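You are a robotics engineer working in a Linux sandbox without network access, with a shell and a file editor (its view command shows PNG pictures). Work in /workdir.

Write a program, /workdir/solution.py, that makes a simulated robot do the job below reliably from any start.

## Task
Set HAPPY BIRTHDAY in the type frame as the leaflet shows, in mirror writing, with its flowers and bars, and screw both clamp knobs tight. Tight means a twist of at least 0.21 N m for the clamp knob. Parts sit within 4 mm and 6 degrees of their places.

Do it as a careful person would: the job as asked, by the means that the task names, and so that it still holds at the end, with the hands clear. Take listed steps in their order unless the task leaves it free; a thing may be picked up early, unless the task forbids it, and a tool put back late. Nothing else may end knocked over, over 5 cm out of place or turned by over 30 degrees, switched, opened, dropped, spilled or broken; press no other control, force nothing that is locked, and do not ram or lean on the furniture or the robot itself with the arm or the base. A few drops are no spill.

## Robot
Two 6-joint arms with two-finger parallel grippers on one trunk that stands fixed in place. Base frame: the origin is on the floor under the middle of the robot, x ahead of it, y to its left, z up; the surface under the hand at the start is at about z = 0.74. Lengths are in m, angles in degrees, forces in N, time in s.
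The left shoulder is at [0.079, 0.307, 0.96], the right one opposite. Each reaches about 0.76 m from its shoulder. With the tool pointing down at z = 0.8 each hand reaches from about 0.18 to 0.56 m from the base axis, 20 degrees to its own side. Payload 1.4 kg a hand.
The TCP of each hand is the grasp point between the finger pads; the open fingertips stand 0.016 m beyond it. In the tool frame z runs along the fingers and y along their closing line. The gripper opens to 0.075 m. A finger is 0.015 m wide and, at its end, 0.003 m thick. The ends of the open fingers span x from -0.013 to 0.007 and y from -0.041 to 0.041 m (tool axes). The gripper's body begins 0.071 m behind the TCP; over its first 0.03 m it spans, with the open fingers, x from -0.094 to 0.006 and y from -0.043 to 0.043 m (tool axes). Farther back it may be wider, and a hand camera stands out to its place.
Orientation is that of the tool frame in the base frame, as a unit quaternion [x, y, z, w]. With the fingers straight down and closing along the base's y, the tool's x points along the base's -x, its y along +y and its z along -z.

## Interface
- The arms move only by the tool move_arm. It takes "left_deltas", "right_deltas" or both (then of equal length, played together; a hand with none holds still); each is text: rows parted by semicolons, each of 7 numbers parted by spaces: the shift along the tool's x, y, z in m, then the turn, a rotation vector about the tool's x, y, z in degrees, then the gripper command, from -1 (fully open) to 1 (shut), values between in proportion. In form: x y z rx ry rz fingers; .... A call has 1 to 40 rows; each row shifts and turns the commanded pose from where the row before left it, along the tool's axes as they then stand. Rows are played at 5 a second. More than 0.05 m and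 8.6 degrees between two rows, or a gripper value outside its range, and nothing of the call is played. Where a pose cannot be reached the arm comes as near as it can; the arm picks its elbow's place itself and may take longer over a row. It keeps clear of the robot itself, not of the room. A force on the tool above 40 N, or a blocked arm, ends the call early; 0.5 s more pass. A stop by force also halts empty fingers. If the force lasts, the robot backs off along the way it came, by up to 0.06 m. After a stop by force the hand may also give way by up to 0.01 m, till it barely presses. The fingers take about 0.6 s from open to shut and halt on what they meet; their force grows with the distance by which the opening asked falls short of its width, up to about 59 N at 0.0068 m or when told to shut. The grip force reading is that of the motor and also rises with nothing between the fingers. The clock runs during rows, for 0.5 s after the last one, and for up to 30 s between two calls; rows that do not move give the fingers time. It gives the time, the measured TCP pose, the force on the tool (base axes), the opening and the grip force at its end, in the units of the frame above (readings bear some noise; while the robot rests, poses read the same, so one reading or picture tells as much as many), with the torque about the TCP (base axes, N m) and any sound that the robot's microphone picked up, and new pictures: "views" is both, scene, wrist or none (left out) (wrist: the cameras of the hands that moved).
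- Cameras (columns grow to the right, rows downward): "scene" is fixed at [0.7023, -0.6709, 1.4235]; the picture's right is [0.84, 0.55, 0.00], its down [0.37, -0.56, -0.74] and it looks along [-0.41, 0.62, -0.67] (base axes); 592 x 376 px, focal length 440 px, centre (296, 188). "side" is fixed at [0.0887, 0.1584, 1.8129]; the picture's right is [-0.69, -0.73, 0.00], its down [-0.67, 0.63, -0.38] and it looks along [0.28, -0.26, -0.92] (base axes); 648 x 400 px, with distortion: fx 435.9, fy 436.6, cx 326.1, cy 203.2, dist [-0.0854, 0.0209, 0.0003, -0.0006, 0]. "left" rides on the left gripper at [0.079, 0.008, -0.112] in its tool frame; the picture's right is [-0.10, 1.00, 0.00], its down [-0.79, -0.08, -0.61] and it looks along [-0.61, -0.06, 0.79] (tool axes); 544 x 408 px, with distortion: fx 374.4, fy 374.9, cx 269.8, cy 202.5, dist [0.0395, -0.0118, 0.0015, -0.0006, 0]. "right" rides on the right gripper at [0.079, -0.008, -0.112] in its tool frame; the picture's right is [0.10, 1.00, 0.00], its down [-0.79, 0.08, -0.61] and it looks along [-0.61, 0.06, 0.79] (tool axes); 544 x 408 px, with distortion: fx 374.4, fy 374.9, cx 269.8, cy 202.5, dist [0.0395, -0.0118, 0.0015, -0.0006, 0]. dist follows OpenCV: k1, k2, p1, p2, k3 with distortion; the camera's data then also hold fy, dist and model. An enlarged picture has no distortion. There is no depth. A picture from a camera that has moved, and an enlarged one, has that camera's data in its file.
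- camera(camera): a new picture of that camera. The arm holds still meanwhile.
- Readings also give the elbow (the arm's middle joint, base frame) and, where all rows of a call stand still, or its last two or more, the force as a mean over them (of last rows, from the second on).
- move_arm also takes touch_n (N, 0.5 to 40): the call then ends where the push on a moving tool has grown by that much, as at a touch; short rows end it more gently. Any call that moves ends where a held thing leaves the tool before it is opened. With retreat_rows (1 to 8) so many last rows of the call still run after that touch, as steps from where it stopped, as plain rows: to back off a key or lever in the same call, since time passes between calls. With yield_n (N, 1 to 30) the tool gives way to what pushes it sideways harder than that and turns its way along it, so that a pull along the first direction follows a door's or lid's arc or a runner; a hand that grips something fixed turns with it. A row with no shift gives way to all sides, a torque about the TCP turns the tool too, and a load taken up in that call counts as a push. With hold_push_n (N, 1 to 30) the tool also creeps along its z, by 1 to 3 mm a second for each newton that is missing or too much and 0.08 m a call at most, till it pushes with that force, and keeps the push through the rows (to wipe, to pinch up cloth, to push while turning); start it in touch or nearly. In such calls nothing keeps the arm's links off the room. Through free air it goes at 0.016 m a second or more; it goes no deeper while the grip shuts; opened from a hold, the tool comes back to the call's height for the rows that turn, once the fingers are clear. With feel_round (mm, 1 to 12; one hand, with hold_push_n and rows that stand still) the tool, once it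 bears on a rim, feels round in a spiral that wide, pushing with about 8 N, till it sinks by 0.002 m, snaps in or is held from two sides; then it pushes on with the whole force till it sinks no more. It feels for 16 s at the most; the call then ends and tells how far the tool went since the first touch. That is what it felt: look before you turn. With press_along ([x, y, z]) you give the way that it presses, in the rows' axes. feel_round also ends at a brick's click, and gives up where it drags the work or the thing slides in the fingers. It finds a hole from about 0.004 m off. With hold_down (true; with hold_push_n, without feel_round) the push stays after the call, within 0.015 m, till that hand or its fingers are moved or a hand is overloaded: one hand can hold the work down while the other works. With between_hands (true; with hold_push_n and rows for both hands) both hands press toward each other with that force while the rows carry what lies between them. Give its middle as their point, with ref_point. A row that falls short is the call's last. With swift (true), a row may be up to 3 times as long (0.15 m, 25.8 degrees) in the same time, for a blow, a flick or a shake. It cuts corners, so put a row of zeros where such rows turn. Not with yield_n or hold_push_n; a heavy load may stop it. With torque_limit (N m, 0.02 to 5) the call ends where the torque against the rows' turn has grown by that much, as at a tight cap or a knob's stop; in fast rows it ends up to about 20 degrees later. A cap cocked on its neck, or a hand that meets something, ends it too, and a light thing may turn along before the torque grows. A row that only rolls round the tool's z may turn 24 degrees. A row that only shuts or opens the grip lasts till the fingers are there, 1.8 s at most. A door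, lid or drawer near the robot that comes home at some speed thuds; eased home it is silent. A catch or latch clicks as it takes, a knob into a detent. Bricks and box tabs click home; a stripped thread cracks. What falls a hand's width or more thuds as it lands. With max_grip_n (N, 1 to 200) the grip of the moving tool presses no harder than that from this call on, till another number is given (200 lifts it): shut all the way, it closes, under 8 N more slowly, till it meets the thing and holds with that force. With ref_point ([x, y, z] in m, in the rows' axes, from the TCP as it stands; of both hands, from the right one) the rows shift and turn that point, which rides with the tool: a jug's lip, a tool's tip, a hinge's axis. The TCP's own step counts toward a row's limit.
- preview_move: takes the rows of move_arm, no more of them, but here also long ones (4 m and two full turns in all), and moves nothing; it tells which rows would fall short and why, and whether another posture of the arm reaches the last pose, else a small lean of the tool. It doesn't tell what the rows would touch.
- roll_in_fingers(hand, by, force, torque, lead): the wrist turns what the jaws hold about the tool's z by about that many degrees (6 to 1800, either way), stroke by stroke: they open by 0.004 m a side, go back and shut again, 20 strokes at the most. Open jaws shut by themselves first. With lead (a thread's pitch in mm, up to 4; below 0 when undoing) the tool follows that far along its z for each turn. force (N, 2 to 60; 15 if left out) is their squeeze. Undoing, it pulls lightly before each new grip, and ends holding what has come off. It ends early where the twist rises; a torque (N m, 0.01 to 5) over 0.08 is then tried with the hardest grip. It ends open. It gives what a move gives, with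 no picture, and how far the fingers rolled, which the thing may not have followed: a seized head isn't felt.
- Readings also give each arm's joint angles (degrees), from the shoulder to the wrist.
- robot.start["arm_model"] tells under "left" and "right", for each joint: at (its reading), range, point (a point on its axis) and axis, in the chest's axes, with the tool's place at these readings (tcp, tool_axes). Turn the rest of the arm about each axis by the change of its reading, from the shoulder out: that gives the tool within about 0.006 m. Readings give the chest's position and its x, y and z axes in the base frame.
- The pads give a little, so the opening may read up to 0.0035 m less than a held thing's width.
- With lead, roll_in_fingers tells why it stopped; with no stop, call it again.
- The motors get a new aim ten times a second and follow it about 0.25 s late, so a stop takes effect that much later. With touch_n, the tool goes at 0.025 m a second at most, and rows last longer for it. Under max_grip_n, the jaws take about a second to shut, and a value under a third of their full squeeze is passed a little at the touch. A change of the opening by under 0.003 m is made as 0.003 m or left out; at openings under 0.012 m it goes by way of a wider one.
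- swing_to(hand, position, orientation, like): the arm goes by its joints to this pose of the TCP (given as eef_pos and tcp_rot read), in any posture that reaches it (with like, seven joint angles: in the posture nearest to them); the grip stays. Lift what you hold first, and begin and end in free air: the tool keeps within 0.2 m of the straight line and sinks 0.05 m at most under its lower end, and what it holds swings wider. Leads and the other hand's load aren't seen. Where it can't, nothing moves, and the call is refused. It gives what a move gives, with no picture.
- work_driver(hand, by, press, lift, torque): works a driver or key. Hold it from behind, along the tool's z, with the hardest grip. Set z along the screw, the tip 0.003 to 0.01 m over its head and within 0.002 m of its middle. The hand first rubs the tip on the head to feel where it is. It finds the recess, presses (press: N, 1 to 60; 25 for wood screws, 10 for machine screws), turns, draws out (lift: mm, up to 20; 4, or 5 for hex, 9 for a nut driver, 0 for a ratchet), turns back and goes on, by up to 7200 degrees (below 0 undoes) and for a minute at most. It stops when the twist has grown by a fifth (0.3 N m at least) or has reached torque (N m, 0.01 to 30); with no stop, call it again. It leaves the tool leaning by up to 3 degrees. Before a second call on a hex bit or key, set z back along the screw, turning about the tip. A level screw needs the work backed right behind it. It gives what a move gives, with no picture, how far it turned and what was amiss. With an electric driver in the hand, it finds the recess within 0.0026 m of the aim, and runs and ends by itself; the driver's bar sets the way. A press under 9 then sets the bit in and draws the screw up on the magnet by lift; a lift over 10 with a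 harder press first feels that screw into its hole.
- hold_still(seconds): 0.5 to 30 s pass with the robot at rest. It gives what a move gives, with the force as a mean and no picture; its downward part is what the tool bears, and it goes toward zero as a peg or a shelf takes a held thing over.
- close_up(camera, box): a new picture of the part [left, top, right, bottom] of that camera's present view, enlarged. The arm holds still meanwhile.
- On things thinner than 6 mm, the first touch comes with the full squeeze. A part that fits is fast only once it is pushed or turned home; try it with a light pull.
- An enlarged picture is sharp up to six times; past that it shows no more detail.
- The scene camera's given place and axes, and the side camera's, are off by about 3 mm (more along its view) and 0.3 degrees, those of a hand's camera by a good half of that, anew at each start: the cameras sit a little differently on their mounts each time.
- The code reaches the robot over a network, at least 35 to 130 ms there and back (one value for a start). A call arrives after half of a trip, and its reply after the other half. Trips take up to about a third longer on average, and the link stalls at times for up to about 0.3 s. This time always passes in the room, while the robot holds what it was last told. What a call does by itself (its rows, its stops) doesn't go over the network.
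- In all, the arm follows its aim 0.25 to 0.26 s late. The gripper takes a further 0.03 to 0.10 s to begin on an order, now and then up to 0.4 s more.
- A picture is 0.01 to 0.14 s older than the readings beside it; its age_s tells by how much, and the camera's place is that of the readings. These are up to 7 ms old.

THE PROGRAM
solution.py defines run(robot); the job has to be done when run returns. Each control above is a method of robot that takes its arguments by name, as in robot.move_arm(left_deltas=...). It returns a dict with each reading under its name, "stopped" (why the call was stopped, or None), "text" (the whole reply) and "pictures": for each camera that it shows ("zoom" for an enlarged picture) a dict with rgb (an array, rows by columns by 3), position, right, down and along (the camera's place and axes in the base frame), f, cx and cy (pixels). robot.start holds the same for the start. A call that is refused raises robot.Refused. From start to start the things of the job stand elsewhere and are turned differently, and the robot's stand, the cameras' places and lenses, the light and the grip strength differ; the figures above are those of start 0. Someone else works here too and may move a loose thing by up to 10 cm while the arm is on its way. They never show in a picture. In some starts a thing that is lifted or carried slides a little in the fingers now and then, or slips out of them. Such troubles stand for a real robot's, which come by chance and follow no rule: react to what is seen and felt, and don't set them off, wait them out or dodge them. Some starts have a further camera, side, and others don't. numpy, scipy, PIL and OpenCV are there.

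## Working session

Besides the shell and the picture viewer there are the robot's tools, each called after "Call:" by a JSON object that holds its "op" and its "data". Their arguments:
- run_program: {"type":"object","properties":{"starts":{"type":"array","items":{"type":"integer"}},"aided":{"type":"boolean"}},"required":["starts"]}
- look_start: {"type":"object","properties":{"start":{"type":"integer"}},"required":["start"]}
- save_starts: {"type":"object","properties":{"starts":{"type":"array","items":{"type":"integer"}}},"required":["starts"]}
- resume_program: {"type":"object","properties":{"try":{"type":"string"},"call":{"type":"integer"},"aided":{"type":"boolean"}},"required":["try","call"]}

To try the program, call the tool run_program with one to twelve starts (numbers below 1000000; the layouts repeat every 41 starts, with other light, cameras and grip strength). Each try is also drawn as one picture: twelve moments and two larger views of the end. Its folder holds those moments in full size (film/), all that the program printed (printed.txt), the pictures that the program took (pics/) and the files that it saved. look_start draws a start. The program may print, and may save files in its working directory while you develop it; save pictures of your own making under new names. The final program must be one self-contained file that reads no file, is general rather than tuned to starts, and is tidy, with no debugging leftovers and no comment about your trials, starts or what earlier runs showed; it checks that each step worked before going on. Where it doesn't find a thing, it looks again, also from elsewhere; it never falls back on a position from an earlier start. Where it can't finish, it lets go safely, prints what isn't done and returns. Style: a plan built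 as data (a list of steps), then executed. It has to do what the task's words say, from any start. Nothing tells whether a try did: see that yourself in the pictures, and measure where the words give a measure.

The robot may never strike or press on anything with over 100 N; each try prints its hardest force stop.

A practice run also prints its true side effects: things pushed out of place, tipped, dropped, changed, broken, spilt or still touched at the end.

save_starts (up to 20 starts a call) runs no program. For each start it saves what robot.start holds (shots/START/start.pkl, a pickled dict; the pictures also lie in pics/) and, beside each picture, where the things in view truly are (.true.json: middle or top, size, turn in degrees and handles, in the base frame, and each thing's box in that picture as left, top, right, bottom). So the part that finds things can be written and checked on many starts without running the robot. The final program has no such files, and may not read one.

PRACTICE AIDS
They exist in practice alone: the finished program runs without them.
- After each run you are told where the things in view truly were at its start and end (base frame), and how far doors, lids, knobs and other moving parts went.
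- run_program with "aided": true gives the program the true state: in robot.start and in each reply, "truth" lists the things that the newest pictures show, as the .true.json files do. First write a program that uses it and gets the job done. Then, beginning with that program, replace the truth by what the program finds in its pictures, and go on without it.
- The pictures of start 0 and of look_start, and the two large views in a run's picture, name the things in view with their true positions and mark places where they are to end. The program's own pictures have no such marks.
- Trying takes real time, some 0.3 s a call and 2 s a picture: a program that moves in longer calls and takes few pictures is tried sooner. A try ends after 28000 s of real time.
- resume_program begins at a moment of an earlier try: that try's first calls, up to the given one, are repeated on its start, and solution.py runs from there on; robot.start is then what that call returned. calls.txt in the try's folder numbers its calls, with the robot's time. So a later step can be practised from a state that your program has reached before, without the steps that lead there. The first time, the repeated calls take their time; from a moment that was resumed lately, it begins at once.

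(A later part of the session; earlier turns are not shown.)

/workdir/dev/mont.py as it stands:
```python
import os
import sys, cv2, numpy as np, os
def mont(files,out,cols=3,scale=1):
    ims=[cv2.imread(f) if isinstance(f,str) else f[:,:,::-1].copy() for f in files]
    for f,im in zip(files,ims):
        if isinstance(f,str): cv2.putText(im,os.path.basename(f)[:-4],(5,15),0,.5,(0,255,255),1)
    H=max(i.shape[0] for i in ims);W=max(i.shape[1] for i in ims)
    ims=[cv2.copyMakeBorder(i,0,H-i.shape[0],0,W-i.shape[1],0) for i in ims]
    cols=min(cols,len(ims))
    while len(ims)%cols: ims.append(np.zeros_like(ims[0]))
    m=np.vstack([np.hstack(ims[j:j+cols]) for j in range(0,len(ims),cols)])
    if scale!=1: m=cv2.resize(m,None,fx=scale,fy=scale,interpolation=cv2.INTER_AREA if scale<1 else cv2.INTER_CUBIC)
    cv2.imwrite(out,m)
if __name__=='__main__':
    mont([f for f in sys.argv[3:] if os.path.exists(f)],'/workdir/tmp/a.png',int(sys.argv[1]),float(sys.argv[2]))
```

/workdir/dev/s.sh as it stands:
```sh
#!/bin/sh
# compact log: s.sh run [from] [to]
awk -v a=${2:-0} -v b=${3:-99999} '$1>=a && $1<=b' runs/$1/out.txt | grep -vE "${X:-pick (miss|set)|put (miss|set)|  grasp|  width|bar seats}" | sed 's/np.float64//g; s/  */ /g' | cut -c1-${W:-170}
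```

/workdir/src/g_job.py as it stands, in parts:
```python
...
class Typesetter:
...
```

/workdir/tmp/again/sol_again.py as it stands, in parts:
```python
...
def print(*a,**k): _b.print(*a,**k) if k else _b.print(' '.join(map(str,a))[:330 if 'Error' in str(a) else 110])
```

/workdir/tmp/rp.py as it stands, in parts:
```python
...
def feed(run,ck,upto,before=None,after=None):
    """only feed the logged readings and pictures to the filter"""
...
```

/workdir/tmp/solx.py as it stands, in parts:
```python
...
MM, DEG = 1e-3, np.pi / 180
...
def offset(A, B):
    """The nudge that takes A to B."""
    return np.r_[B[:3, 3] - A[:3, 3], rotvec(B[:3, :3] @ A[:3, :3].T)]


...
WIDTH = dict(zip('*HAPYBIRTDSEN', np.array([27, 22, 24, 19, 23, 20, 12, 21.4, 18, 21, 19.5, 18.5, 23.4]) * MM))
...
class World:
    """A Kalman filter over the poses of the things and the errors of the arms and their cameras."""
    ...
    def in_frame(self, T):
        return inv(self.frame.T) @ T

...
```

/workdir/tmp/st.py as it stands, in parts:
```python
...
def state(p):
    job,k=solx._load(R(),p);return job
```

View /workdir/tmp/a.png

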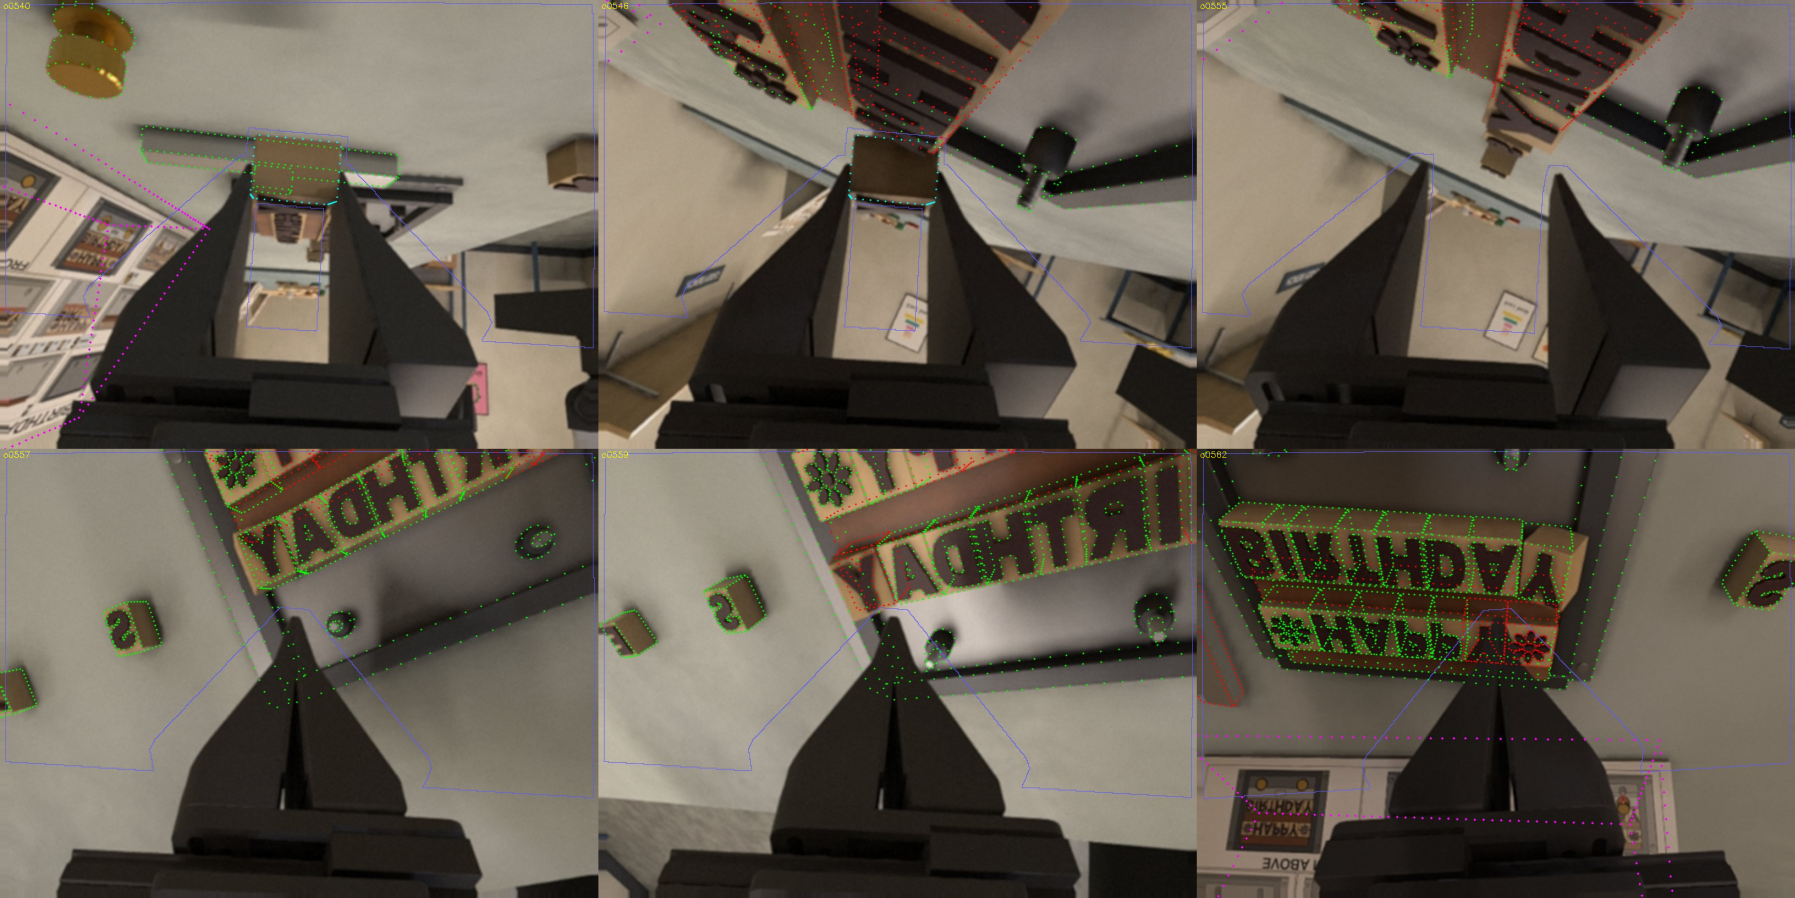

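```bash
cd /workdir; cat > tmp/pd.py <<'E'
import glob,re,numpy as np,collections
np.set_printoptions(precision=1,suppress=True,linewidth=200)
rows=[]
for d in sorted(glob.glob('runs/04[014]_*')):
    step=None;mv=None;cur=None
    for l in open(d+'/out.txt'):
        if '==' in l: step=l.split('== ')[1].strip()
        if ' move ' in l: mv='direct' in l
        if 'lay down' in l or 'righting' in l or 'bring in' in l: mv=False
        if 'put down' in l:
            v=np.array(l.split('[')[1].split(']')[0].split(),float)
            cur=[d[5:],int(l.split()[0]),step,mv,v,None,[]];rows.append(cur)
        if 'lies ' in l and cur: cur[5]='True' in l
        if ('inspected' in l or 'TROUBLE' in l) and cur: cur[6].append(l.split(None,2)[2][:60].strip())
B=[r for r in rows if r[3] and r[2].startswith('set')]
print(len(B))
V=np.array([r[4] for r in B])
for i in range(6): print(i,np.percentile(V[:,i],[0,1,5,25,50,75,95,99,100]))
for r in B:
    if r[4][2]>3.2 or r[4][1]>4.2 or not r[5]: print(r[0],r[1],r[2],r[4],r[5],r[6])
for key in ('lay spacing bar 1','lay spacing bar 2','lay the clamp'):
    V=np.array([r[4] for r in rows if r[3] and r[2].startswith(key)])
    print(key,len(V));print(np.percentile(V,[0,5,50,95,100],axis=0))
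E
python3 tmp/pd.py | cut -c1-220
```

```text
396
0 [-3.7 -3.5 -2.9 -1.7  0.   1.1  2.4  3.   3.3]
1 [ 2.4  2.6  3.3  4.1  4.7  5.2  6.7  8.6 10.6]
2 [-0.7 -0.2  0.2  0.6  1.   1.8  3.8  6.   7.4]
3 [-0.3 -0.2  0.   0.1  0.3  0.4  0.6  0.9  1.1]
4 [-0.9 -0.6 -0.4 -0.2  0.   0.3  0.5  0.6  0.7]
5 [-0.2 -0.   0.1  0.2  0.3  0.4  0.6  0.8  1. ]
040_start42 87 set * of *HAPPY* [1.1 4.6 1.3 0.3 0.2 0.2] True []
040_start42 131 set A of *HAPPY* [0.1 4.7 0.4 0.1 0.3 0.3] True []
040_start42 178 set P of *HAPPY* [-2.5  4.4  3.   0.6 -0.3  0.3] True []
040_start42 276 set B of BIRTHDAY [1.8 5.  0.6 0.3 0.  0.3] True []
040_start42 336 set R of BIRTHDAY [0.3 4.7 0.3 0.5 0.3 0.3] True []
040_start42 358 set T of BIRTHDAY [1.  4.7 0.4 0.3 0.3 0.4] True []
040_start42 424 set A of BIRTHDAY [0.4 4.5 0.5 0.4 0.1 0.5] True []
040_start42 448 set Y of BIRTHDAY [ 1.6  6.2  3.7 -0.1 -0.3  0.7] False ['inspected 0.00028682318703834777 [-1.1  1.1 -0.  -0.  -0.  -']
040_start44 87 set * of *HAPPY* [1.3 5.2 1.6 0.2 0.3 0.2] True []
040_start44 110 set H of *HAPPY* [2.  6.5 3.9 0.5 0.3 0.4] True []
040_start44 133 set A of *HAPPY* [-2.2  5.   0.9  0.3 -0.2  0.2] True []
040_start44 193 set P of *HAPPY* [-1.5  5.1  1.1  0.1  0.   0.2] True []
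040_start44 217 set Y of *HAPPY* [ 0.6  5.   1.2 -0.2  0.1  0.2] True []
040_start44 245 set * of *HAPPY* [-2.   4.   2.3  0.1 -0.1  0. ] False ['inspected 0.0051223693229442546 [-0.8  1.6  0.   0.   0.   1', 'inspected 0.0032020258537128286 [-0.8  1.7  0.1  0.   0.   1']
040_start44 310 set B of BIRTHDAY [-0.9  4.1  4.3  0.1 -0.3  0.2] True []
040_start44 331 set I of BIRTHDAY [-2.5  4.6  0.5  0.4 -0.3  0.1] True []
040_start44 375 set T of BIRTHDAY [-2.1  4.8  1.5  0.4 -0.3  0.3] True []
040_start44 398 set H of BIRTHDAY [-1.7  4.7  1.2  0.2 -0.3  0.2] True []
040_start44 422 set D of BIRTHDAY [-2.1  5.9  2.7  0.6 -0.3  0.4] True []
040_start44 502 set Y of BIRTHDAY [-2.   4.7  2.3  0.7 -0.3  0.4] True []
040_start45 291 set A of *HAPPY* [ 2.7  6.4  3.1 -0.   0.1  0.3] True []
040_start45 315 set P of *HAPPY* [-0.7  4.7  1.1  0.1 -0.2  0.1] True []
040_start45 339 set P of *HAPPY* [0.4 5.2 0.2 0.  0.5 0.3] False ['inspected 0.0007840818955241417 [-0.1  0.6  0.  -0.  -0.   0']
040_start45 363 set Y of *HAPPY* [-1.2  4.1  2.   0.1 -0.4  0.2] False ['inspected 0.0010801926942830544 [ 0.1  1.7  0.   0.   0.  -0']
040_start45 389 set * of *HAPPY* [0.1 5.4 0.6 0.1 0.6 0.3] False ['inspected 0.0008509352697537945 [-0.2  0.7  0.  -0.  -0.   0']
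040_start45 584 set H of BIRTHDAY [1.3 6.9 4.  0.4 0.3 0.6] True []
040_start45 611 set D of BIRTHDAY [-0.1  4.3  2.1  0.1 -0.4  0.1] True []
040_start45 648 set A of BIRTHDAY [1.2 4.4 0.7 0.1 0.4 0.1] True []
040_start45 686 set Y of BIRTHDAY [-2.4  4.7  1.4  0.3  0.1  0.3] True []
040_start48 125 set A of *HAPPY* [1.4 4.9 0.5 0.3 0.3 0.2] True []
040_start48 147 set P of *HAPPY* [ 0.9  4.9  1.2  0.1 -0.1  0.3] True []
040_start48 186 set P of *HAPPY* [0.6 4.6 0.8 0.1 0.4 0.5] True []
040_start48 207 set Y of *HAPPY* [-0.   6.  -0.5  0.5  0.2  0.4] True []
040_start48 359 set R of BIRTHDAY [0.1 6.3 2.1 0.5 0.6 0.5] True []
040_start48 396 set T of BIRTHDAY [-2.3  4.3  1.8  0.5 -0.4  0.3] True []
040_start48 418 set H of BIRTHDAY [2.3 4.5 0.6 0.1 0.1 0.2] True []
040_start48 439 set D of BIRTHDAY [-0.2  4.8  0.8  0.3  0.1  0.4] True []
040_start48 460 set A of BIRTHDAY [-0.   4.4  0.1  0.3  0.4  0.3] True []
040_start48 499 set Y of BIRTHDAY [-0.4  5.3  1.7  0.4  0.3  0.2] True []
040_start49 73 set * of *HAPPY* [0.5 4.6 0.6 0.2 0.2 0. ] True []
040_start49 117 set A of *HAPPY* [-0.   4.6  0.4  0.1  0.5  0.4] True []
040_start49 139 set P of *HAPPY* [0.1 4.5 0.2 0.2 0.1 0.4] True []
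040_start49 167 set P of *HAPPY* [-1.9  4.5  3.1  0.3 -0.4  0.3] True []
040_start49 190 set Y of *HAPPY* [-0.9  4.9  0.4  0.3  0.3  0.3] True []
040_start49 212 set * of *HAPPY* [ 0.1  4.8  1.  -0.   0.1  0.6] False ['inspected 0.0027812557038791336 [-0.5  0.5 -0.  -0.   0.  -0']
040_start49 270 set B of BIRTHDAY [0.3 4.6 0.9 0.5 0.2 0.2] True []
040_start49 291 set I of BIRTHDAY [0.4 5.6 0.6 0.6 0.2 0.3] True []
040_start49 314 set R of BIRTHDAY [ 2.5  7.1  6.7  1.1 -0.8  0.1] False ['inspected 0.0008579371026976521 [-0.2  4.4 -0.  -0.  -0.   0']
040_start49 360 set H of BIRTHDAY [-1.   6.   0.1  0.8  0.7  0.2] True []
040_start49 431 set Y of BIRTHDAY [-1.9  3.2  3.7  0.5 -0.4  0.2] True []
040_start51 213 set * of *HAPPY* [-1.6  5.3  1.9 -0.  -0.4  0.5] False ['inspected 0.001023214498815551 [-15.1   2.2   0.   -0.    0.']
040_start51 237 set H of *HAPPY* [-0.5  3.7  4.4 -0.  -0.2  0.3] True []
040_start51 261 set A of *HAPPY* [ 2.7  4.6  1.7 -0.1 -0.   0.2] True []
040_start51 284 set P of *HAPPY* [-1.7  5.5  1.2  0.2 -0.3  0.3] False ['inspected 0.0014054824282187474 [-10.1   2.6   0.   -0.   -0']
040_start51 327 set P of *HAPPY* [0.2 4.8 1.3 0.1 0.1 0.2] False ['inspected 0.0020022225117387925 [-7.6  1.   0.  -0.  -0.  -2']
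040_start51 352 set Y of *HAPPY* [-2.4  5.4  2.1  0.1 -0.2  0.2] False ['inspected 0.000992378353226537 [-9.8  1.4 -0.  -0.  -0.   0.']
040_start51 377 set * of *HAPPY* [-1.8  6.   2.3  0.1  0.6  0.4] False ['inspected 0.001328201567298703 [-8.9  1.6  0.  -0.  -0.  -2.']
040_start51 446 set B of BIRTHDAY [2.2 7.5 3.4 0.4 0.3 0.6] False ['inspected 0.002519750843092956 [-0.9  2.2  0.  -0.   0.   1.']
040_start51 474 set I of BIRTHDAY [-1.2  6.5  2.4  0.3 -0.3  0.5] True []
040_start51 499 set R of BIRTHDAY [-0.9  3.1  3.5  0.  -0.3  0.2] True []
040_start51 520 set T of BIRTHDAY [-0.8  5.5  2.4  0.1 -0.1  0.3] True []
040_start51 544 set H of BIRTHDAY [ 1.8  5.4  1.4  0.3 -0.1  0.4] True []
040_start51 567 set D of BIRTHDAY [-0.9  3.2  3.7  0.1 -0.4  0.1] True []
040_start53 106 set * of *HAPPY* [ 3.   4.3  0.8 -0.   0.2  0.2] True []
040_start53 128 set H of *HAPPY* [3.3 4.5 0.9 0.3 0.1 0.5] True []
040_start53 151 set A of *HAPPY* [0.7 5.  0.1 0.1 0.6 0.3] True []
040_start53 197 set P of *HAPPY* [0.6 7.3 4.4 0.3 0.2 0.8] True []
040_start53 219 set Y of *HAPPY* [0.6 5.8 2.1 0.6 0.3 0.4] True []
040_start53 244 set * of *HAPPY* [-3.6  4.7  3.2  0.3 -0.1  0.2] True []
040_start53 311 set B of BIRTHDAY [0.4 4.7 0.5 0.4 0.5 0.3] True []
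040_start53 334 set I of BIRTHDAY [2.2 4.6 1.  0.3 0.  0.3] True []
040_start53 355 set R of BIRTHDAY [1.1 5.3 2.2 0.6 0.2 0.4] True []
040_start53 654 set A of BIRTHDAY [ 1.2  4.3  0.5  0.3 -0.1  0.3] True []
040_start53 676 set Y of BIRTHDAY [ 2.4  4.3  0.7  0.4 -0.2  0.6] True []
040_start58 107 set * of *HAPPY* [ 2.2  5.3  0.7  0.2 -0.1  0.5] False ['inspected 0.0013954608094028055 [-0.1  0.1  0.  -0.   0.  -0']
040_start58 133 set H of *HAPPY* [1.5 7.9 3.4 0.3 0.1 0.5] True []
040_start58 156 set A of *HAPPY* [ 2.3  4.9  0.3 -0.2  0.1  0.3] True []
040_start58 219 set P of *HAPPY* [ 2.5  5.1  0.7  0.  -0.1  0.4] True []
040_start58 243 set Y of *HAPPY* [1.  5.3 0.4 0.2 0.1 0.4] True []
040_start58 270 set * of *HAPPY* [0.1 6.7 2.2 0.4 0.  0.6] True []
040_start58 384 set R of BIRTHDAY [1.5 8.2 3.7 0.7 0.6 1. ] True []
040_start58 407 set T of BIRTHDAY [-2.1  5.   0.8  0.6 -0.2  0.5] True []
040_start58 430 set H of BIRTHDAY [-3.   2.7  1.6  0.1 -0.2  0.2] False ['inspected 3.802513782266443e-05 [-0.6  1.5 -0.  -0.  -0.   1']
040_start58 504 set A of BIRTHDAY [-0.4  4.6  0.3  0.2  0.4  0.2] True []
040_start58 530 set Y of BIRTHDAY [-2.6  3.6  2.4  0.4 -0.2  0.2] False ['inspected 0.0011303690274881662 [-0.4  0.8  0.   0.   0.   0']
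041_start41 123 set A of *HAPPY* [3.2 4.5 1.  0.  0.2 0.5] True []
041_start41 182 set P of *HAPPY* [-1.6  4.8  0.9  0.6 -0.1  0.2] True []
041_start41 208 set Y of *HAPPY* [-2.   5.2  1.4  0.5 -0.1  0.1] True []
041_start41 312 set I of BIRTHDAY [-0.3  8.2  3.2  0.8  0.4  0.5] True []
041_start41 335 set R of BIRTHDAY [ 3.3  4.8  1.1  0.2 -0.1  0.4] True []
041_start41 401 set H of BIRTHDAY [-1.4  4.5  2.8  0.7 -0.1  0.3] True []
041_start41 461 set A of BIRTHDAY [ 1.6  5.1 -0.1  0.4  0.1  0.4] True []
041_start41 484 set Y of BIRTHDAY [ 1.9  4.6  0.7  0.7 -0.2  0.7] True []
041_start43 82 set * of *HAPPY* [-0.9  5.4  0.5  0.2  0.6  0.5] True []
041_start43 108 set H of *HAPPY* [1.6 4.4 0.7 0.1 0.  0.2] True []
041_start43 197 set P of *HAPPY* [ 0.8  4.5  1.1  0.2 -0.   0.3] True []
041_start43 244 set * of *HAPPY* [-3.2  3.1  2.3  0.1  0.1  0.3] False ['inspected 0.002193517280505033 [-0.2  2.3  0.   0.  -0.  -0.']
041_start43 317 set B of BIRTHDAY [-1.4  5.   0.5  0.2  0.5  0.2] True []
041_start43 338 set I of BIRTHDAY [-1.1  7.1  2.9  0.6  0.4  0.7] True []
041_start43 374 set R of BIRTHDAY [-0.1  5.8  2.7  0.6  0.5  0.4] True []
041_start43 412 set T of BIRTHDAY [-1.6  5.   0.2  0.3  0.3  0.1] True []
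041_start43 433 set H of BIRTHDAY [-1.3  4.3  0.1  0.3  0.6  0.2] True []
041_start43 460 set D of BIRTHDAY [ 0.8  3.3  7.4  0.5 -0.8 -0. ] True []
041_start43 484 set A of BIRTHDAY [-0.1  4.5 -0.1  0.4  0.3  0.4] True []
041_start43 505 set Y of BIRTHDAY [ 0.9  3.7  1.  -0.1 -0.   0.1] False ['inspected 0.0010329342802833912 [-0.3  0.3  0.  -0.  -0.   0']
041_start46 79 set * of *HAPPY* [1.3 4.8 0.8 0.3 0.3 0.2] True []
041_start46 100 set H of *HAPPY* [1.9 5.2 0.7 0.4 0.2 0.3] True ['TROUBLE set A of *HAPPY* the A is not where it was']
041_start46 170 set P of *HAPPY* [ 0.2  4.7 -0.2  0.2  0.5  0.2] True []
041_start46 191 set Y of *HAPPY* [0.8 5.  0.2 0.4 0.1 0.2] True []
041_start46 212 set * of *HAPPY* [0.1 5.5 1.1 0.6 0.3 0.3] True []
041_start46 284 set B of BIRTHDAY [ 2.   4.3  1.   0.3 -0.   0.2] True []
041_start46 305 set I of BIRTHDAY [1.8 4.3 0.1 0.3 0.2 0.2] True []
041_start46 326 set R of BIRTHDAY [1.6 5.4 2.  0.5 0.2 0.3] True []
041_start46 351 set T of BIRTHDAY [ 1.7  2.4  0.1 -0.1 -0.1  0.1] False ['inspected 0.0010140069387288946 [-0.4  0.5 -0.  -0.   0.  -1']
041_start46 418 set A of BIRTHDAY [0.9 4.4 0.3 0.3 0.4 0.5] True []
041_start47 117 set H of *HAPPY* [2.3 4.5 1.3 0.2 0.1 0.2] True []
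041_start47 164 set P of *HAPPY* [-2.2  4.5  1.6  0.  -0.3  0.3] True []
041_start47 185 set P of *HAPPY* [-1.8  4.8  1.8  0.3 -0.2  0.2] True []
041_start47 209 set Y of *HAPPY* [1.7 4.4 0.9 0.2 0.1 0.3] True []
041_start47 234 set * of *HAPPY* [2.3 5.1 1.2 0.5 0.1 0.7] True []
041_start47 309 set B of BIRTHDAY [1.4 4.3 0.8 0.2 0.4 0.3] True []
041_start47 331 set I of BIRTHDAY [-1.6  4.4  1.3  0.5 -0.4  0.4] True []
041_start47 371 set R of BIRTHDAY [ 2.2  5.   2.6  0.5 -0.1  0.4] True []
041_start47 392 set T of BIRTHDAY [ 2.   4.6  1.3  0.3 -0.   0.5] True []
041_start47 429 set H of BIRTHDAY [-2.5  4.7  1.6  0.2 -0.2  0.3] True []
041_start47 467 set D of BIRTHDAY [-2.1  4.4  1.1  0.5 -0.4  0.4] True []
041_start47 528 set Y of BIRTHDAY [0.6 4.3 1.1 0.2 0.1 0.1] True []
041_start50 81 set * of *HAPPY* [-1.8  5.1  2.   0.6 -0.5  0.5] True []
041_start50 103 set H of *HAPPY* [-1.   4.9  1.6  0.6 -0.5  0.5] True []
041_start50 147 set P of *HAPPY* [-2.4  5.   2.2  0.4 -0.3  0.1] True []
041_start50 168 set P of *HAPPY* [-3.1  5.4  0.6  0.  -0.1  0.3] True []
041_start50 189 set Y of *HAPPY* [-2.5  5.5  1.   0.5 -0.3  0.2] True []
041_start50 212 set * of *HAPPY* [ 1.   4.9  0.6  0.6 -0.1  0.4] True []
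041_start50 318 set R of BIRTHDAY [0.7 5.2 0.8 0.5 0.1 0.2] True []
041_start51 397 set * of *HAPPY* [-1.3  5.1  1.2  0.2 -0.2  0.3] False ['inspected 0.0007511478902184222 [-11.6   0.8   0.    0.    0']
041_start51 420 set H of *HAPPY* [-1.7  4.9  4.1  0.  -0.2  0.3] True []
041_start51 448 set A of *HAPPY* [ 2.7  4.4  1.4 -0.1 -0.2  0.2] True []
041_start51 472 set P of *HAPPY* [-2.4  3.6  4.3  0.2 -0.1  0. ] True []
041_start51 509 set P of *HAPPY* [1.7 8.8 4.1 0.3 0.3 0.7] True []
041_start51 532 set Y of *HAPPY* [-2.1  6.1  1.1  0.3 -0.5  0.5] True ['TROUBLE set * of *HAPPY* the * is not where it was', 'TROUBLE set * of *HAPPY* the * slipped from the fingers']
041_start52 83 set * of *HAPPY* [-1.1  5.1  0.3  0.2  0.5  0.3] True []
041_start52 178 set P of *HAPPY* [ 1.   5.5  0.   0.3 -0.1  0.3] True []
041_start52 300 set B of BIRTHDAY [-0.6  4.5  0.8  0.3  0.4  0.2] True []
041_start52 327 set I of BIRTHDAY [-1.8  7.5  2.5  0.9  0.6  0.6] True []
041_start52 363 set R of BIRTHDAY [-0.6  6.5  2.2  0.8  0.3  0.1] True []
041_start52 429 set H of BIRTHDAY [ 0.3  4.6 -0.   0.3  0.3  0.2] True []
041_start52 451 set D of BIRTHDAY [-1.7  4.9  0.7  0.4  0.4  0.4] True []
041_start52 511 set Y of BIRTHDAY [-2.4  2.5  1.5  0.4 -0.2  0.2] False ['inspected 0.0008980900906759076 [-0.1  2.2  0.  -0.   0.   0']
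041_start54 107 set * of *HAPPY* [0.1 4.4 0.8 0.  0.5 0.2] True []
041_start54 128 set H of *HAPPY* [-0.9  5.3  0.3  0.3  0.6  0.4] True []
041_start54 150 set A of *HAPPY* [0.5 4.4 0.4 0.2 0.1 0.2] True []
041_start54 175 set P of *HAPPY* [ 0.8  8.6  4.7  0.4 -0.1  0.8] True []
041_start54 196 set P of *HAPPY* [ 0.3  4.3  0.7 -0.1  0.3  0.4] True []
041_start54 220 set Y of *HAPPY* [0.4 4.6 0.6 0.3 0.2 0.3] True []
041_start54 241 set * of *HAPPY* [0.9 4.3 1.1 0.  0.1 0.4] False ['inspected 0.0026044305136510657 [ 0.1  1.1  0.   0.  -0.  -0']
041_start54 312 set B of BIRTHDAY [1.1 4.7 1.8 0.3 0.2 0.4] True []
041_start54 336 set I of BIRTHDAY [-2.3  4.4  0.8  0.5 -0.2  0.1] True []
041_start54 358 set R of BIRTHDAY [-1.4  5.7  2.7  0.5  0.4  0.4] True []
041_start54 382 set T of BIRTHDAY [-1.8  5.2  3.7  0.5 -0.6  0.1] True []
041_start54 468 set A of BIRTHDAY [-1.4  4.4  0.3  0.4  0.6  0.1] True []
044_start20 94 set * of *HAPPY* [-2.7  3.7  1.   0.3  0.1  0.3] False ['inspected 0.0034300428371729814 [-0.3  1.4  0.  -0.  -0.   1']
044_start20 148 set A of *HAPPY* [1.7 4.6 0.4 0.4 0.2 0.2] True []
044_start20 211 set P of *HAPPY* [-0.6  4.5  1.7  0.4 -0.3  0.3] True []
044_start20 234 set Y of *HAPPY* [-1.6  4.9  1.5  0.4  0.4  0.3] True []
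044_start20 255 set * of *HAPPY* [-0.6  5.7  0.9  0.9  0.4  0.4] True []
044_start20 371 set I of BIRTHDAY [-1.7  5.   0.2  0.5  0.4  0.2] False ['inspected -0.0004018008290000248 [-0.6 -0.1  0.  -0.   0.']
044_start20 417 set R of BIRTHDAY [ 2.6  4.5  2.6  0.3 -0.1  0.2] True []
044_start20 559 set Y of BIRTHDAY [-0.9  5.5  0.7  0.7  0.5  0.4] True []
044_start21 136 set * of *HAPPY* [-3.5  5.   1.1  0.3  0.   0.4] True []
044_start21 158 set H of *HAPPY* [-0.9  5.1  1.8  0.6 -0.7  0.5] True []
044_start21 183 set A of *HAPPY* [2.6 4.5 0.7 0.3 0.1 0.2] True []
044_start21 211 set P of *HAPPY* [0.3 8.9 4.3 1.  0.5 1. ] True []
044_start21 254 set P of *HAPPY* [-2.5  4.9  1.3  0.5 -0.2  0.5] True []
044_start21 276 set Y of *HAPPY* [-3.1  5.3  1.1  0.2  0.1  0.3] True []
044_start21 298 set * of *HAPPY* [0.4 4.7 0.6 0.4 0.6 0.2] True []
044_start21 375 set I of BIRTHDAY [-0.8  6.6  3.2  0.6 -0.3  0.6] False ['inspected -0.00015471654444573248 [-0.4  4.7  0.  -0.   0.']
044_start21 399 set R of BIRTHDAY [1.6 5.  0.9 0.3 0.2 0.3] False ['inspected 0.001512100152395889 [-0.3 -0.   0.  -0.   0.  -0.']
044_start21 423 set T of BIRTHDAY [-3.5  4.3  0.7  0.5 -0.1  0.2] True []
044_start21 447 set H of BIRTHDAY [-2.9  4.3  1.2  0.3 -0.3  0.5] True []
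044_start21 484 set D of BIRTHDAY [-2.2  5.3  2.6  0.5 -0.3  0.4] True []
044_start21 522 set A of BIRTHDAY [-2.2  4.3  1.5  0.6 -0.5  0.2] True []
044_start22 164 set * of *HAPPY* [-1.8  3.4  1.2  0.2 -0.5  0.4] False ['inspected 0.0008304718619658929 [-14.9   1.1   0.    0.    0']
044_start22 192 set H of *HAPPY* [-1.3  4.4  3.7  0.3 -0.1  0.3] True ['TROUBLE set A of *HAPPY* the A is not where it was']
044_start22 222 set A of *HAPPY* [ 0.8 10.6  7.   0.9  0.5  0.8] True []
044_start22 246 set P of *HAPPY* [ 1.5  8.1  4.5  0.7 -0.1  0.5] False ['inspected 0.0022788904551867394 [-5.4  2.2  0.  -0.1 -0.  -0']
044_start22 275 set P of *HAPPY* [-3.2  4.3  0.9 -0.   0.   0.1] True []
044_start22 299 set Y of *HAPPY* [-0.5  7.3  3.1  0.3  0.4  0.4] True []
044_start22 322 set * of *HAPPY* [1.1 5.  1.  0.3 0.1 0.1] True []
044_start22 449 set B of BIRTHDAY [-0.4  3.5  3.7  0.1 -0.6  0.1] True []
044_start22 498 set R of BIRTHDAY [ 2.9  5.5  0.9  0.1 -0.2  0.3] True []
044_start22 591 set D of BIRTHDAY [-2.   4.7  0.7  0.3  0.4  0.2] True []
044_start22 616 set A of BIRTHDAY [-1.3  5.2  1.2  0.3  0.6  0.2] True []
044_start22 646 set Y of BIRTHDAY [-3.5  3.5  0.9  0.3 -0.1  0.3] False ['inspected 0.0009680204428813054 [-0.1  0.9  0.   0.  -0.   0']
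044_start23 125 set * of *HAPPY* [-1.1  4.6  0.7  0.3 -0.2  0.3] True []
044_start23 148 set H of *HAPPY* [ 0.4  5.1  2.8  0.4 -0.5  0.4] True []
044_start23 169 set A of *HAPPY* [-0.9  5.6  2.5  0.3 -0.3  0.4] True []
044_start23 191 set P of *HAPPY* [-1.7  5.1  2.5  0.5 -0.3  0.4] True []
044_start23 230 set P of *HAPPY* [-1.4  5.7  1.9  0.4 -0.5  0.6] True []
044_start23 251 set Y of *HAPPY* [-1.9  6.   1.2  0.4 -0.2  0.4] True []
044_start23 278 set * of *HAPPY* [0.1 6.8 0.5 0.5 0.4 0.3] True []
044_start23 456 set B of BIRTHDAY [2.5 5.3 1.  0.4 0.1 0.3] True []
044_start23 484 set I of BIRTHDAY [ 1.1  3.1 -0.2 -0.2 -0.1  0.3] False ['inspected -0.0005339321353248936 [-0.1  0.2 -0.  -0.  -0.']
044_start23 507 set R of BIRTHDAY [2.  5.2 0.6 0.4 0.3 0.2] True []
044_start23 529 set T of BIRTHDAY [-1.9  5.3  2.1  0.3 -0.2  0.3] True []
044_start23 561 set H of BIRTHDAY [0.7 5.4 0.5 0.5 0.3 0.2] True []
044_start23 598 set D of BIRTHDAY [-2.   4.5  1.6  0.6 -0.3  0.1] True []
044_start23 645 set Y of BIRTHDAY [0.4 4.8 0.8 0.7 0.5 0.2] True []
044_start24 143 set H of *HAPPY* [-0.3  4.6  0.2  0.2  0.6  0.3] True []
044_start24 164 set A of *HAPPY* [ 0.9  4.7  0.3  0.1 -0.1  0.4] True ['TROUBLE set P of *HAPPY* the P does not get to its place']
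044_start24 248 set P of *HAPPY* [ 1.7  4.4  0.2 -0.   0.   0.3] True []
044_start24 290 set P of *HAPPY* [ 0.2  4.5  0.7  0.2 -0.1  0.1] True []
044_start24 316 set Y of *HAPPY* [-2.6  4.4 -0.4  0.3  0.6  0.2] True []
044_start24 415 set B of BIRTHDAY [1.2 4.7 0.8 0.3 0.2 0.3] True []
044_start24 438 set I of BIRTHDAY [-2.5  5.3  6.   0.3 -0.2  0.3] True ['TROUBLE set R of BIRTHDAY the R is not where it was']
044_start24 490 set R of BIRTHDAY [2.2 6.6 3.8 0.6 0.1 0.6] False ['inspected 1.6268828712226284e-05 [-0.7 -0.   0.  -0.   0.  -']
044_start24 514 set T of BIRTHDAY [-0.9  5.3  1.   0.2  0.5  0.3] True []
044_start24 555 set H of BIRTHDAY [-1.9  5.2  0.9  0.3  0.6  0.3] True []
044_start24 578 set D of BIRTHDAY [-2.2  4.4  3.7  0.3 -0.6  0.3] True []
044_start24 618 set A of BIRTHDAY [0.6 4.8 1.  0.3 0.4 0.3] True []
044_start25 90 set * of *HAPPY* [-1.   5.1  1.3  0.3  0.   0.5] True []
044_start25 113 set H of *HAPPY* [ 0.3  4.9  3.2  0.3 -0.2  0.2] True []
044_start25 136 set A of *HAPPY* [-0.6  4.8  2.9  0.5 -0.4  0.2] True []
044_start25 160 set P of *HAPPY* [-1.5  4.4  1.4  0.1 -0.   0.5] True []
044_start25 181 set P of *HAPPY* [-1.8  5.5  1.3  0.4 -0.1  0.5] True []
044_start25 202 set Y of *HAPPY* [-2.   5.2  1.3  0.5 -0.2  0.4] True []
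044_start25 226 set * of *HAPPY* [-1.3  5.2  3.2  0.3 -0.2  0.4] True []
044_start25 338 set R of BIRTHDAY [-0.3  4.8  2.   0.5 -0.3  0.5] True []
044_start25 359 set T of BIRTHDAY [-2.5  4.9  0.5  0.5 -0.3  0.4] True []
044_start25 404 set D of BIRTHDAY [-0.7  4.5  2.3  0.5 -0.3  0.5] True []
044_start25 425 set A of BIRTHDAY [-1.3  5.5  4.4  0.4 -0.4  0.4] False ['inspected -2.682563040360894e-05 [-0.2  1.3  0.  -0.   0.  -']
044_start25 454 set Y of BIRTHDAY [0.7 4.9 0.6 0.1 0.4 0.4] False ['inspected 0.0013921894237125974 [-0.1  1.3  0.   0.   0.  -0', 'TROUBLE lay the clamp bar the clamp slipped from the fingers']
044_start26 187 set * of *HAPPY* [1.5 6.9 2.2 0.3 0.2 0.6] True []
044_start26 212 set H of *HAPPY* [ 2.4  8.6  4.1  0.5 -0.   0.8] True []
044_start26 233 set A of *HAPPY* [1.4 5.7 0.5 0.2 0.1 0.3] True []
044_start26 254 set P of *HAPPY* [ 0.8  5.   0.4  0.1 -0.   0.2] True []
044_start26 298 set P of *HAPPY* [0.9 6.  1.5 0.2 0.1 0.7] True []
044_start26 319 set Y of *HAPPY* [ 0.6  5.4  0.3  0.1 -0.1  0.3] True []
044_start26 342 set * of *HAPPY* [ 2.   6.5  2.9  0.3 -0.3  0.7] True []
044_start26 419 set B of BIRTHDAY [ 2.3  5.2  0.9 -0.   0.1  0.3] True []
044_start26 442 set I of BIRTHDAY [-1.5  5.8  0.5  0.4  0.6  0.2] True []
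044_start26 463 set R of BIRTHDAY [1.  4.7 0.7 0.1 0.  0.3] True []
044_start26 504 set T of BIRTHDAY [0.9 5.2 0.9 0.2 0.  0.4] True []
044_start26 546 set H of BIRTHDAY [2.1 4.9 0.8 0.1 0.1 0.2] True []
044_start26 587 set D of BIRTHDAY [ 2.1  5.2  1.6  0.2 -0.5  0.2] True []
044_start26 608 set A of BIRTHDAY [0.  5.  0.5 0.2 0.  0.3] True []
044_start26 630 set Y of BIRTHDAY [ 1.6  3.6  1.3  0.1 -0.3  0.1] False ['inspected 0.0008794069498317316 [ 0.   1.6  0.  -0.  -0.  -0']
044_start27 81 set * of *HAPPY* [1.7 4.8 0.8 0.3 0.2 0.3] True []
044_start27 146 set A of *HAPPY* [0.8 5.1 0.3 0.  0.1 0.4] True []
044_start27 168 set P of *HAPPY* [0.8 9.3 4.3 0.8 0.4 0.9] True []
044_start27 189 set P of *HAPPY* [0.  5.  0.6 0.5 0.2 0.4] True []
044_start27 225 set Y of *HAPPY* [0.1 5.1 1.2 0.1 0.4 0.3] True []
044_start27 249 set * of *HAPPY* [-3.1  4.4  1.8  0.1  0.   0.2] True []
044_start27 484 set A of BIRTHDAY [-2.   4.5  0.6  0.4  0.6  0.2] True []
044_start28 115 set * of *HAPPY* [-0.3  4.1  2.6  0.2 -0.2  0.2] False ['inspected 0.0009331296554447423 [-0.2  3.6 -0.  -0.  -0.   0']
044_start28 139 set H of *HAPPY* [1.5 4.8 0.7 0.1 0.2 0.4] True []
044_start28 161 set A of *HAPPY* [ 1.8  5.3  0.7 -0.2 -0.   0.3] True []
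044_start28 182 set P of *HAPPY* [ 1.3  4.9  0.3 -0.1  0.2  0.2] True []
044_start28 203 set P of *HAPPY* [1.3 4.5 0.6 0.1 0.2 0.4] True []
044_start28 225 set Y of *HAPPY* [0.8 4.8 0.3 0.3 0.  0.2] True []
044_start28 246 set * of *HAPPY* [ 1.3  4.8  0.9  0.1 -0.1  0.2] True []
044_start28 308 set B of BIRTHDAY [1.7 5.6 1.1 0.3 0.2 0.4] True []
044_start28 336 set I of BIRTHDAY [-0.1  4.7  2.4  0.4 -0.5  0.3] True []
044_start28 358 set R of BIRTHDAY [-0.1  5.5  0.3  0.4  0.3  0.1] True []
044_start28 379 set T of BIRTHDAY [0.6 4.6 0.5 0.4 0.2 0.2] True []
044_start28 400 set H of BIRTHDAY [0.6 4.8 0.7 0.3 0.4 0.3] True []
044_start28 478 set A of BIRTHDAY [0.5 4.8 0.5 0.3 0.4 0.5] True ['TROUBLE set Y of BIRTHDAY the Y slipped from the fingers']
044_start28 563 set Y of BIRTHDAY [ 0.5  4.1  0.6 -0.1  0.1 -0.2] False ['inspected 0.0011836514102127977 [-0.2  0.2 -0.  -0.  -0.   0']
044_start29 151 set * of *HAPPY* [0.7 5.  0.6 0.2 0.3 0.4] True []
044_start29 199 set A of *HAPPY* [2.6 4.8 1.5 0.1 0.4 0.2] True []
044_start29 223 set P of *HAPPY* [0.4 5.  0.5 0.1 0.2 0.4] True []
044_start29 248 set P of *HAPPY* [1.5 6.  0.7 0.2 0.2 0.6] True []
044_start29 276 set Y of *HAPPY* [0.2 5.3 0.9 0.  0.1 0.4] True []
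044_start29 298 set * of *HAPPY* [ 1.6  6.1  1.4  0.4 -0.2  0.5] True []
044_start29 356 set B of BIRTHDAY [2.4 4.8 0.7 0.  0.1 0.2] True []
044_start29 377 set I of BIRTHDAY [1.5 5.3 1.  0.  0.1 0.2] True []
044_start29 414 set R of BIRTHDAY [2.2 5.9 2.9 0.5 0.3 0.4] True []
044_start29 454 set T of BIRTHDAY [0.8 5.3 1.6 0.2 0.3 0.2] True []
044_start29 478 set H of BIRTHDAY [-2.2  6.2  3.8  0.5 -0.1  0.3] True []
044_start29 523 set A of BIRTHDAY [-1.7  4.7 -0.1  0.2  0.4  0.1] True []
044_start29 550 set Y of BIRTHDAY [ 0.5  6.1  7.2  0.7 -0.9  0.2] False ['inspected 0.016760804177570927 [ 1.   1.1  0.  -0.  -0.  -1.', 'inspected 0.0025678486655904085 [ 1.7  0.3  0.1 -0.  -0.  -1']
044_start30 151 set * of *HAPPY* [-0.   6.1  1.9  0.4  0.2  0.4] True []
044_start30 172 set H of *HAPPY* [0.8 5.  0.5 0.4 0.2 0.4] True []
044_start30 193 set A of *HAPPY* [ 0.9  5.3 -0.2  0.2  0.3  0.4] True []
044_start30 214 set P of *HAPPY* [ 0.5  4.7  0.6 -0.  -0.1  0.2] True []
044_start30 253 set P of *HAPPY* [0.8 5.4 0.5 0.2 0.1 0.4] True []
044_start30 274 set Y of *HAPPY* [-1.4  5.   0.2  0.1  0.5  0.2] True []
044_start30 312 set * of *HAPPY* [-1.   5.4  0.3  0.2  0.3  0.4] True []
044_start30 518 set B of BIRTHDAY [0.8 5.2 0.5 0.1 0.2 0.3] True []
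044_start30 547 set I of BIRTHDAY [ 1.1  2.9 -0.  -0.1  0.1  0.2] False ['inspected 0.0016519759549464639 [-0.5 -0.   0.  -0.   0.   0', 'TROUBLE set R of BIRTHDAY the R does not get to its place']
044_start30 609 set R of BIRTHDAY [-0.5  7.1  3.   0.5  0.5  0.3] True []
044_start30 647 set T of BIRTHDAY [-0.1  4.9  0.4  0.2  0.5  0.2] True []
044_start30 668 set H of BIRTHDAY [0.2 4.7 0.5 0.1 0.3 0.2] True []
044_start30 694 set D of BIRTHDAY [-1.8  4.5  3.6  0.4 -0.3  0.3] True []
044_start30 740 set A of BIRTHDAY [0.  4.7 0.7 0.1 0.  0.2] True []
044_start30 783 set Y of BIRTHDAY [-1.8  5.2  0.7  0.3  0.7  0.5] True []
lay spacing bar 1 27
[[-2.5  0.8 -0.4 -0.2 -0.5 -0.2]
 [-2.2  1.3 -0.2 -0.1 -0.5 -0.1]
 [-0.1  2.3  0.7  0.5  0.1  0.1]
 [ 1.8  4.2  3.7  0.9  0.5  0.5]
 [ 2.2  4.8  4.6  0.9  0.6  0.6]]
lay spacing bar 2 26
[[-2.   1.1 -0.1  0.1 -0.5 -0.3]
 [-1.9  1.3  0.1  0.1 -0.5 -0.1]
 [-0.7  2.5  1.4  0.6  0.2  0. ]
 [ 1.5  3.8  2.9  1.1  0.4  0.6]
 [ 1.8  3.9  7.   1.5  0.5  0.7]]
lay the clamp 26
[[-3.   3.3  2.1  0.2 -0.2 -0.1]
 [-2.6  3.3  2.1  0.3 -0.1 -0.1]
 [-1.7  3.6  2.6  0.6  0.2  0.2]
 [-1.1  4.3  3.6  0.9  0.6  0.5]
 [-1.   4.5  3.8  1.   0.7  0.6]]
```

```bash
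cd /workdir; cat tmp/st.py tmp/rp.py tmp/w1.py; cat > tmp/dr.py <<'E'
from st import *
import glob,sys
for d in sys.argv[1:]:
    print(d);last=None
    for f in sorted(glob.glob('/workdir/runs/%s/s*.pkl'%d)):
        job=state(f);w=job.world
        s=[(t.kind,*(offset(t.place,w.in_frame(t.T))[:2]*1e3).round().astype(int).tolist()) for n,t in job.parts.items() if t.place is not None and t.kind in WIDTH and np.linalg.norm(offset(t.place,w.in_frame(t.T))[:2])>2.5e-3]
        if s!=last: print(' ',f[-9:-4],s)
        last=s
E
cd tmp; python3 dr.py 044_start24 044_start25 041_start50 044_start21 2>&1 | cut -c1-200
```

```text
import sys,os,time,pickle,shutil
sys.path.insert(0,'/workdir/tmp')
src=''.join(open(f).read() for f in sorted(__import__('glob').glob('/workdir/src/*.py'))+['/workdir/dev/rec.py','/workdir/dev/ckpt.py'])
open('/workdir/tmp/solx.py','w').write(src)
from solx import *
import solx
class R:
    class Refused(Exception): pass
def state(p):
    job,k=solx._load(R(),p);return job
import sys,os,pickle,glob
sys.path.insert(0,'/workdir/tmp');sys.path.insert(0,'/workdir/dev')
from st import *
import solx,again
def rp(run,ck,upto,patch=None,pics=False):
    """replay from checkpoint ck to call upto with the present sources"""
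    d='/workdir/runs/'+run;fake=again.Fake(d,upto)
    def skip(r):
        for name in r.get('pictures',{}): fake.files.remove(next(f for f in fake.files if f.endswith('_'+name+'.png')))
    for _ in range(ck):
        n,k,r=pickle.load(fake.f);skip(r)
    fake.k=ck
    os.makedirs('/workdir/tmp/again',exist_ok=True);os.chdir('/workdir/tmp/again')
    rec=solx._Rec(fake);job,k=solx._load(rec,d+'/s%04d.pkl'%ck)
    if not pics: solx.Typesetter.look=solx._look
    if patch: patch(job)
    try:
        for step in PLAN[k:]:
            if solx._carry(job,step): break
    except again.End as e: print('replay:',e)
    os.chdir('/workdir');return job
def feed(run,ck,upto,before=None,after=None):
    """only feed the logged readings and pictures to the filter"""
    d='/workdir/runs/'+run;fake=again.Fake(d,upto)
    for _ in range(ck):
        n,k,r=pickle.load(fake.f)
        for name in r.get('pictures',{}): fake.files.remove(next(f for f in fake.files if f.endswith('_'+name+'.png')))
    os.makedirs('/workdir/tmp/again',exist_ok=True);os.chdir('/workdir/tmp/again')
    job,k=solx._load(R(),d+'/s%04d.pkl'%ck)
    solx.Arm.picture=lambda s:View(s.robot.camera(s.hand)["pictures"][s.hand],s.hand)
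    if before: before(job)
    for n in range(ck+1,upto+1):
        name,kw,r=pickle.load(fake.f);r=fake.fat(r) if 'refused' not in r else r;job.robot.n=n
        if name=='camera' and kw['camera'] in SIDE:
            job.robot.camera=lambda camera:r;print('call',n);seen=job.look(job.arms[kw['camera']])
            if after: after(job,n,job.arms[kw['camera']],seen)
        elif name!='camera' and 'refused' not in r:
            job.arms[next((k[:-7] for k in kw if k.endswith('_deltas')),kw.get('hand'))].read(r)
    os.chdir('/workdir');return job
# collect the witnesses of each locate of a run
from rp import *
import re
run='041_start51'
loc={int(l.split()[0]):l for l in open('/workdir/runs/'+run+'/out.txt') if ' located ' in l}
out=[];views=[]
def after(job,n,arm,seen):
    w=job.world
    views.append((n,arm.view,[Thing(t.kind,t.T.copy()) for t in w.things if t.sure and not(t.kind=='*' and not t.placed)]))
    if n in loc:
        c=np.array(re.search(r'\[([^\]]*)\]',loc[n]).group(1).split(),float)
        out.append((n,c,views[-4:],w.easel,w.floor(c)))
import io,contextlib
solx.Typesetter.look=solx._look
with contextlib.redirect_stdout(io.StringIO()):
    feed(run,537,1100,None,after)
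pickle.dump(out,open('/workdir/tmp/wit.pkl','wb'));print(len(out))
044_start24
  s0000 []
  s0443 [('I', 2, 8)]
  s0560 [('I', 2, 8), ('R', -1, -10)]
  s0583 [('I', 1, 8), ('R', -1, -10)]
  s0668 [('I', 1, 8), ('R', 0, -10)]
  s0792 [('I', 1, 8), ('R', 0, -11)]
  s1002 [('I', 1, 8), ('R', 0, -10)]
044_start25
  s0000 []
  s0231 [('*', 0, 3)]
  s0253 []
  s0288 [('*', 0, 3)]
  s0409 []
  s0509 [('I', 9, 0)]
  s0750 [('I', 3, 0)]
041_start50
  s0000 []
  s0086 [('*', 0, 3)]
  s0108 []
  s0152 [('P', -2, 2)]
  s0194 [('P', -2, 1), ('Y', -1, 2)]
  s0217 [('P', -2, 1)]
  s0251 []
  s0513 [('I', 8, 0)]
  s0765 [('I', 3, 0)]
044_start21
  s0000 []
  s0163 [('H', 0, 3)]
  s0188 []
  s0382 [('I', 0, 5)]
  s0428 []
```

```bash
cd /workdir; X=XXXX sh dev/s.sh 044_start24 436 444; ls runs/044_start24/o04[34]* runs/044_start24/o05[2-6]* | tr '\n' ' '; cd tmp; cat > d2.py <<'E'
from rp import *
import io,contextlib
solx.Typesetter.look=solx._look
_abs=World.absorb;L=[]
def ab(w,view,t,fit):
    before=t.T.copy();r=_abs(w,view,t,fit)
    if t.placed and t.kind in WIDTH and r and np.linalg.norm(offset(before,t.T)[:2])>1.5e-3:
        L.append((job_[0].robot.n,t.kind,(offset(w.in_frame(before),w.in_frame(t.T))[[0,1,5]]/[MM,MM,DEG]).round(1),'share %.2f tell %.2f shown %.2f count %d'%(fit.share,fit.telling,fit.shown,fit.count),sys._getframe(1).f_code.co_name,sys._getframe(3).f_code.co_name,(view.eye-t.middle).round(2)))
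    return r
World.absorb=ab
job_=[None]
for run,a,b in (('044_start24',519,560),('044_start25',459,509),('041_start50',0,0)):
    if not b: continue
    cks=sorted(int(f[-8:-4]) for f in glob.glob('/workdir/runs/%s/s*.pkl'%run));a=max(c for c in cks if c<=a)
    with contextlib.redirect_stdout(io.StringIO()):
        feed(run,a,b,lambda j:job_.__setitem__(0,j))
    print(run,a);[print(' ',*l) for l in L];L.clear()
E
python3 d2.py 2>&1 | tail -20
```

```text
 436 692 grasp [(array([-0.2, -0.5, 0.1, 0. , -0.2, -0. ]), 0.59), (array([-0.9, -0.4, 1. , 0. , -0.5, -0.1]), 0.62)]
 436 692 put miss [-0. 1.5 -0.1 0. -0.1 0.3]
 437 693 put set [ 0.2 -0.5 -0.2 -0.2 -0.1 -0.5]
 438 696 put down [-2.5 5.3 6. 0.3 -0.2 0.3]
 443 702 lies True [ 2.1 8. 0. -0. 0. -0.1]
 443 702 == set R of BIRTHDAY
 443 702 move R left cost 11.2 relay [0.648 0.152] [-0. -9.519 22.299] [ 0. 0.643 -0.766] 0.0394
runs/044_start24/o0430.jpg runs/044_start24/o0432.jpg runs/044_start24/o0434.jpg runs/044_start24/o0436.jpg runs/044_start24/o0443.jpg runs/044_start24/o0448.jpg runs/044_start24/o0524.jpg runs/044_start24/o0526.jpg runs/044_start24/o0529.jpg runs/044_start24/o0532.jpg runs/044_start24/o0534.jpg runs/044_start24/o0538.jpg runs/044_start24/o0541.jpg runs/044_start24/o0543.jpg runs/044_start24/o0548.jpg runs/044_start24/o0550.jpg runs/044_start24/o0552.jpg runs/044_start24/o0554.jpg runs/044_start24/o0560.jpg runs/044_start24/o0565.jpg runs/044_start24/o0567.jpg 044_start24 519
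044_start25 432
  503 I [ 8.2 -0.1 -0.2] share 0.65 tell 0.65 shown 1.00 count 21 track weed [-0.16  0.05  0.12]
```

```bash
cd /workdir/runs; python3 ../dev/mont.py 3 0.55 044_start24/o0443.jpg 044_start24/o0524.jpg 044_start24/o0548.jpg 044_start24/o0550.jpg 044_start24/o0560.jpg 044_start25/o0503.jpg
```

```text
(no output)
```

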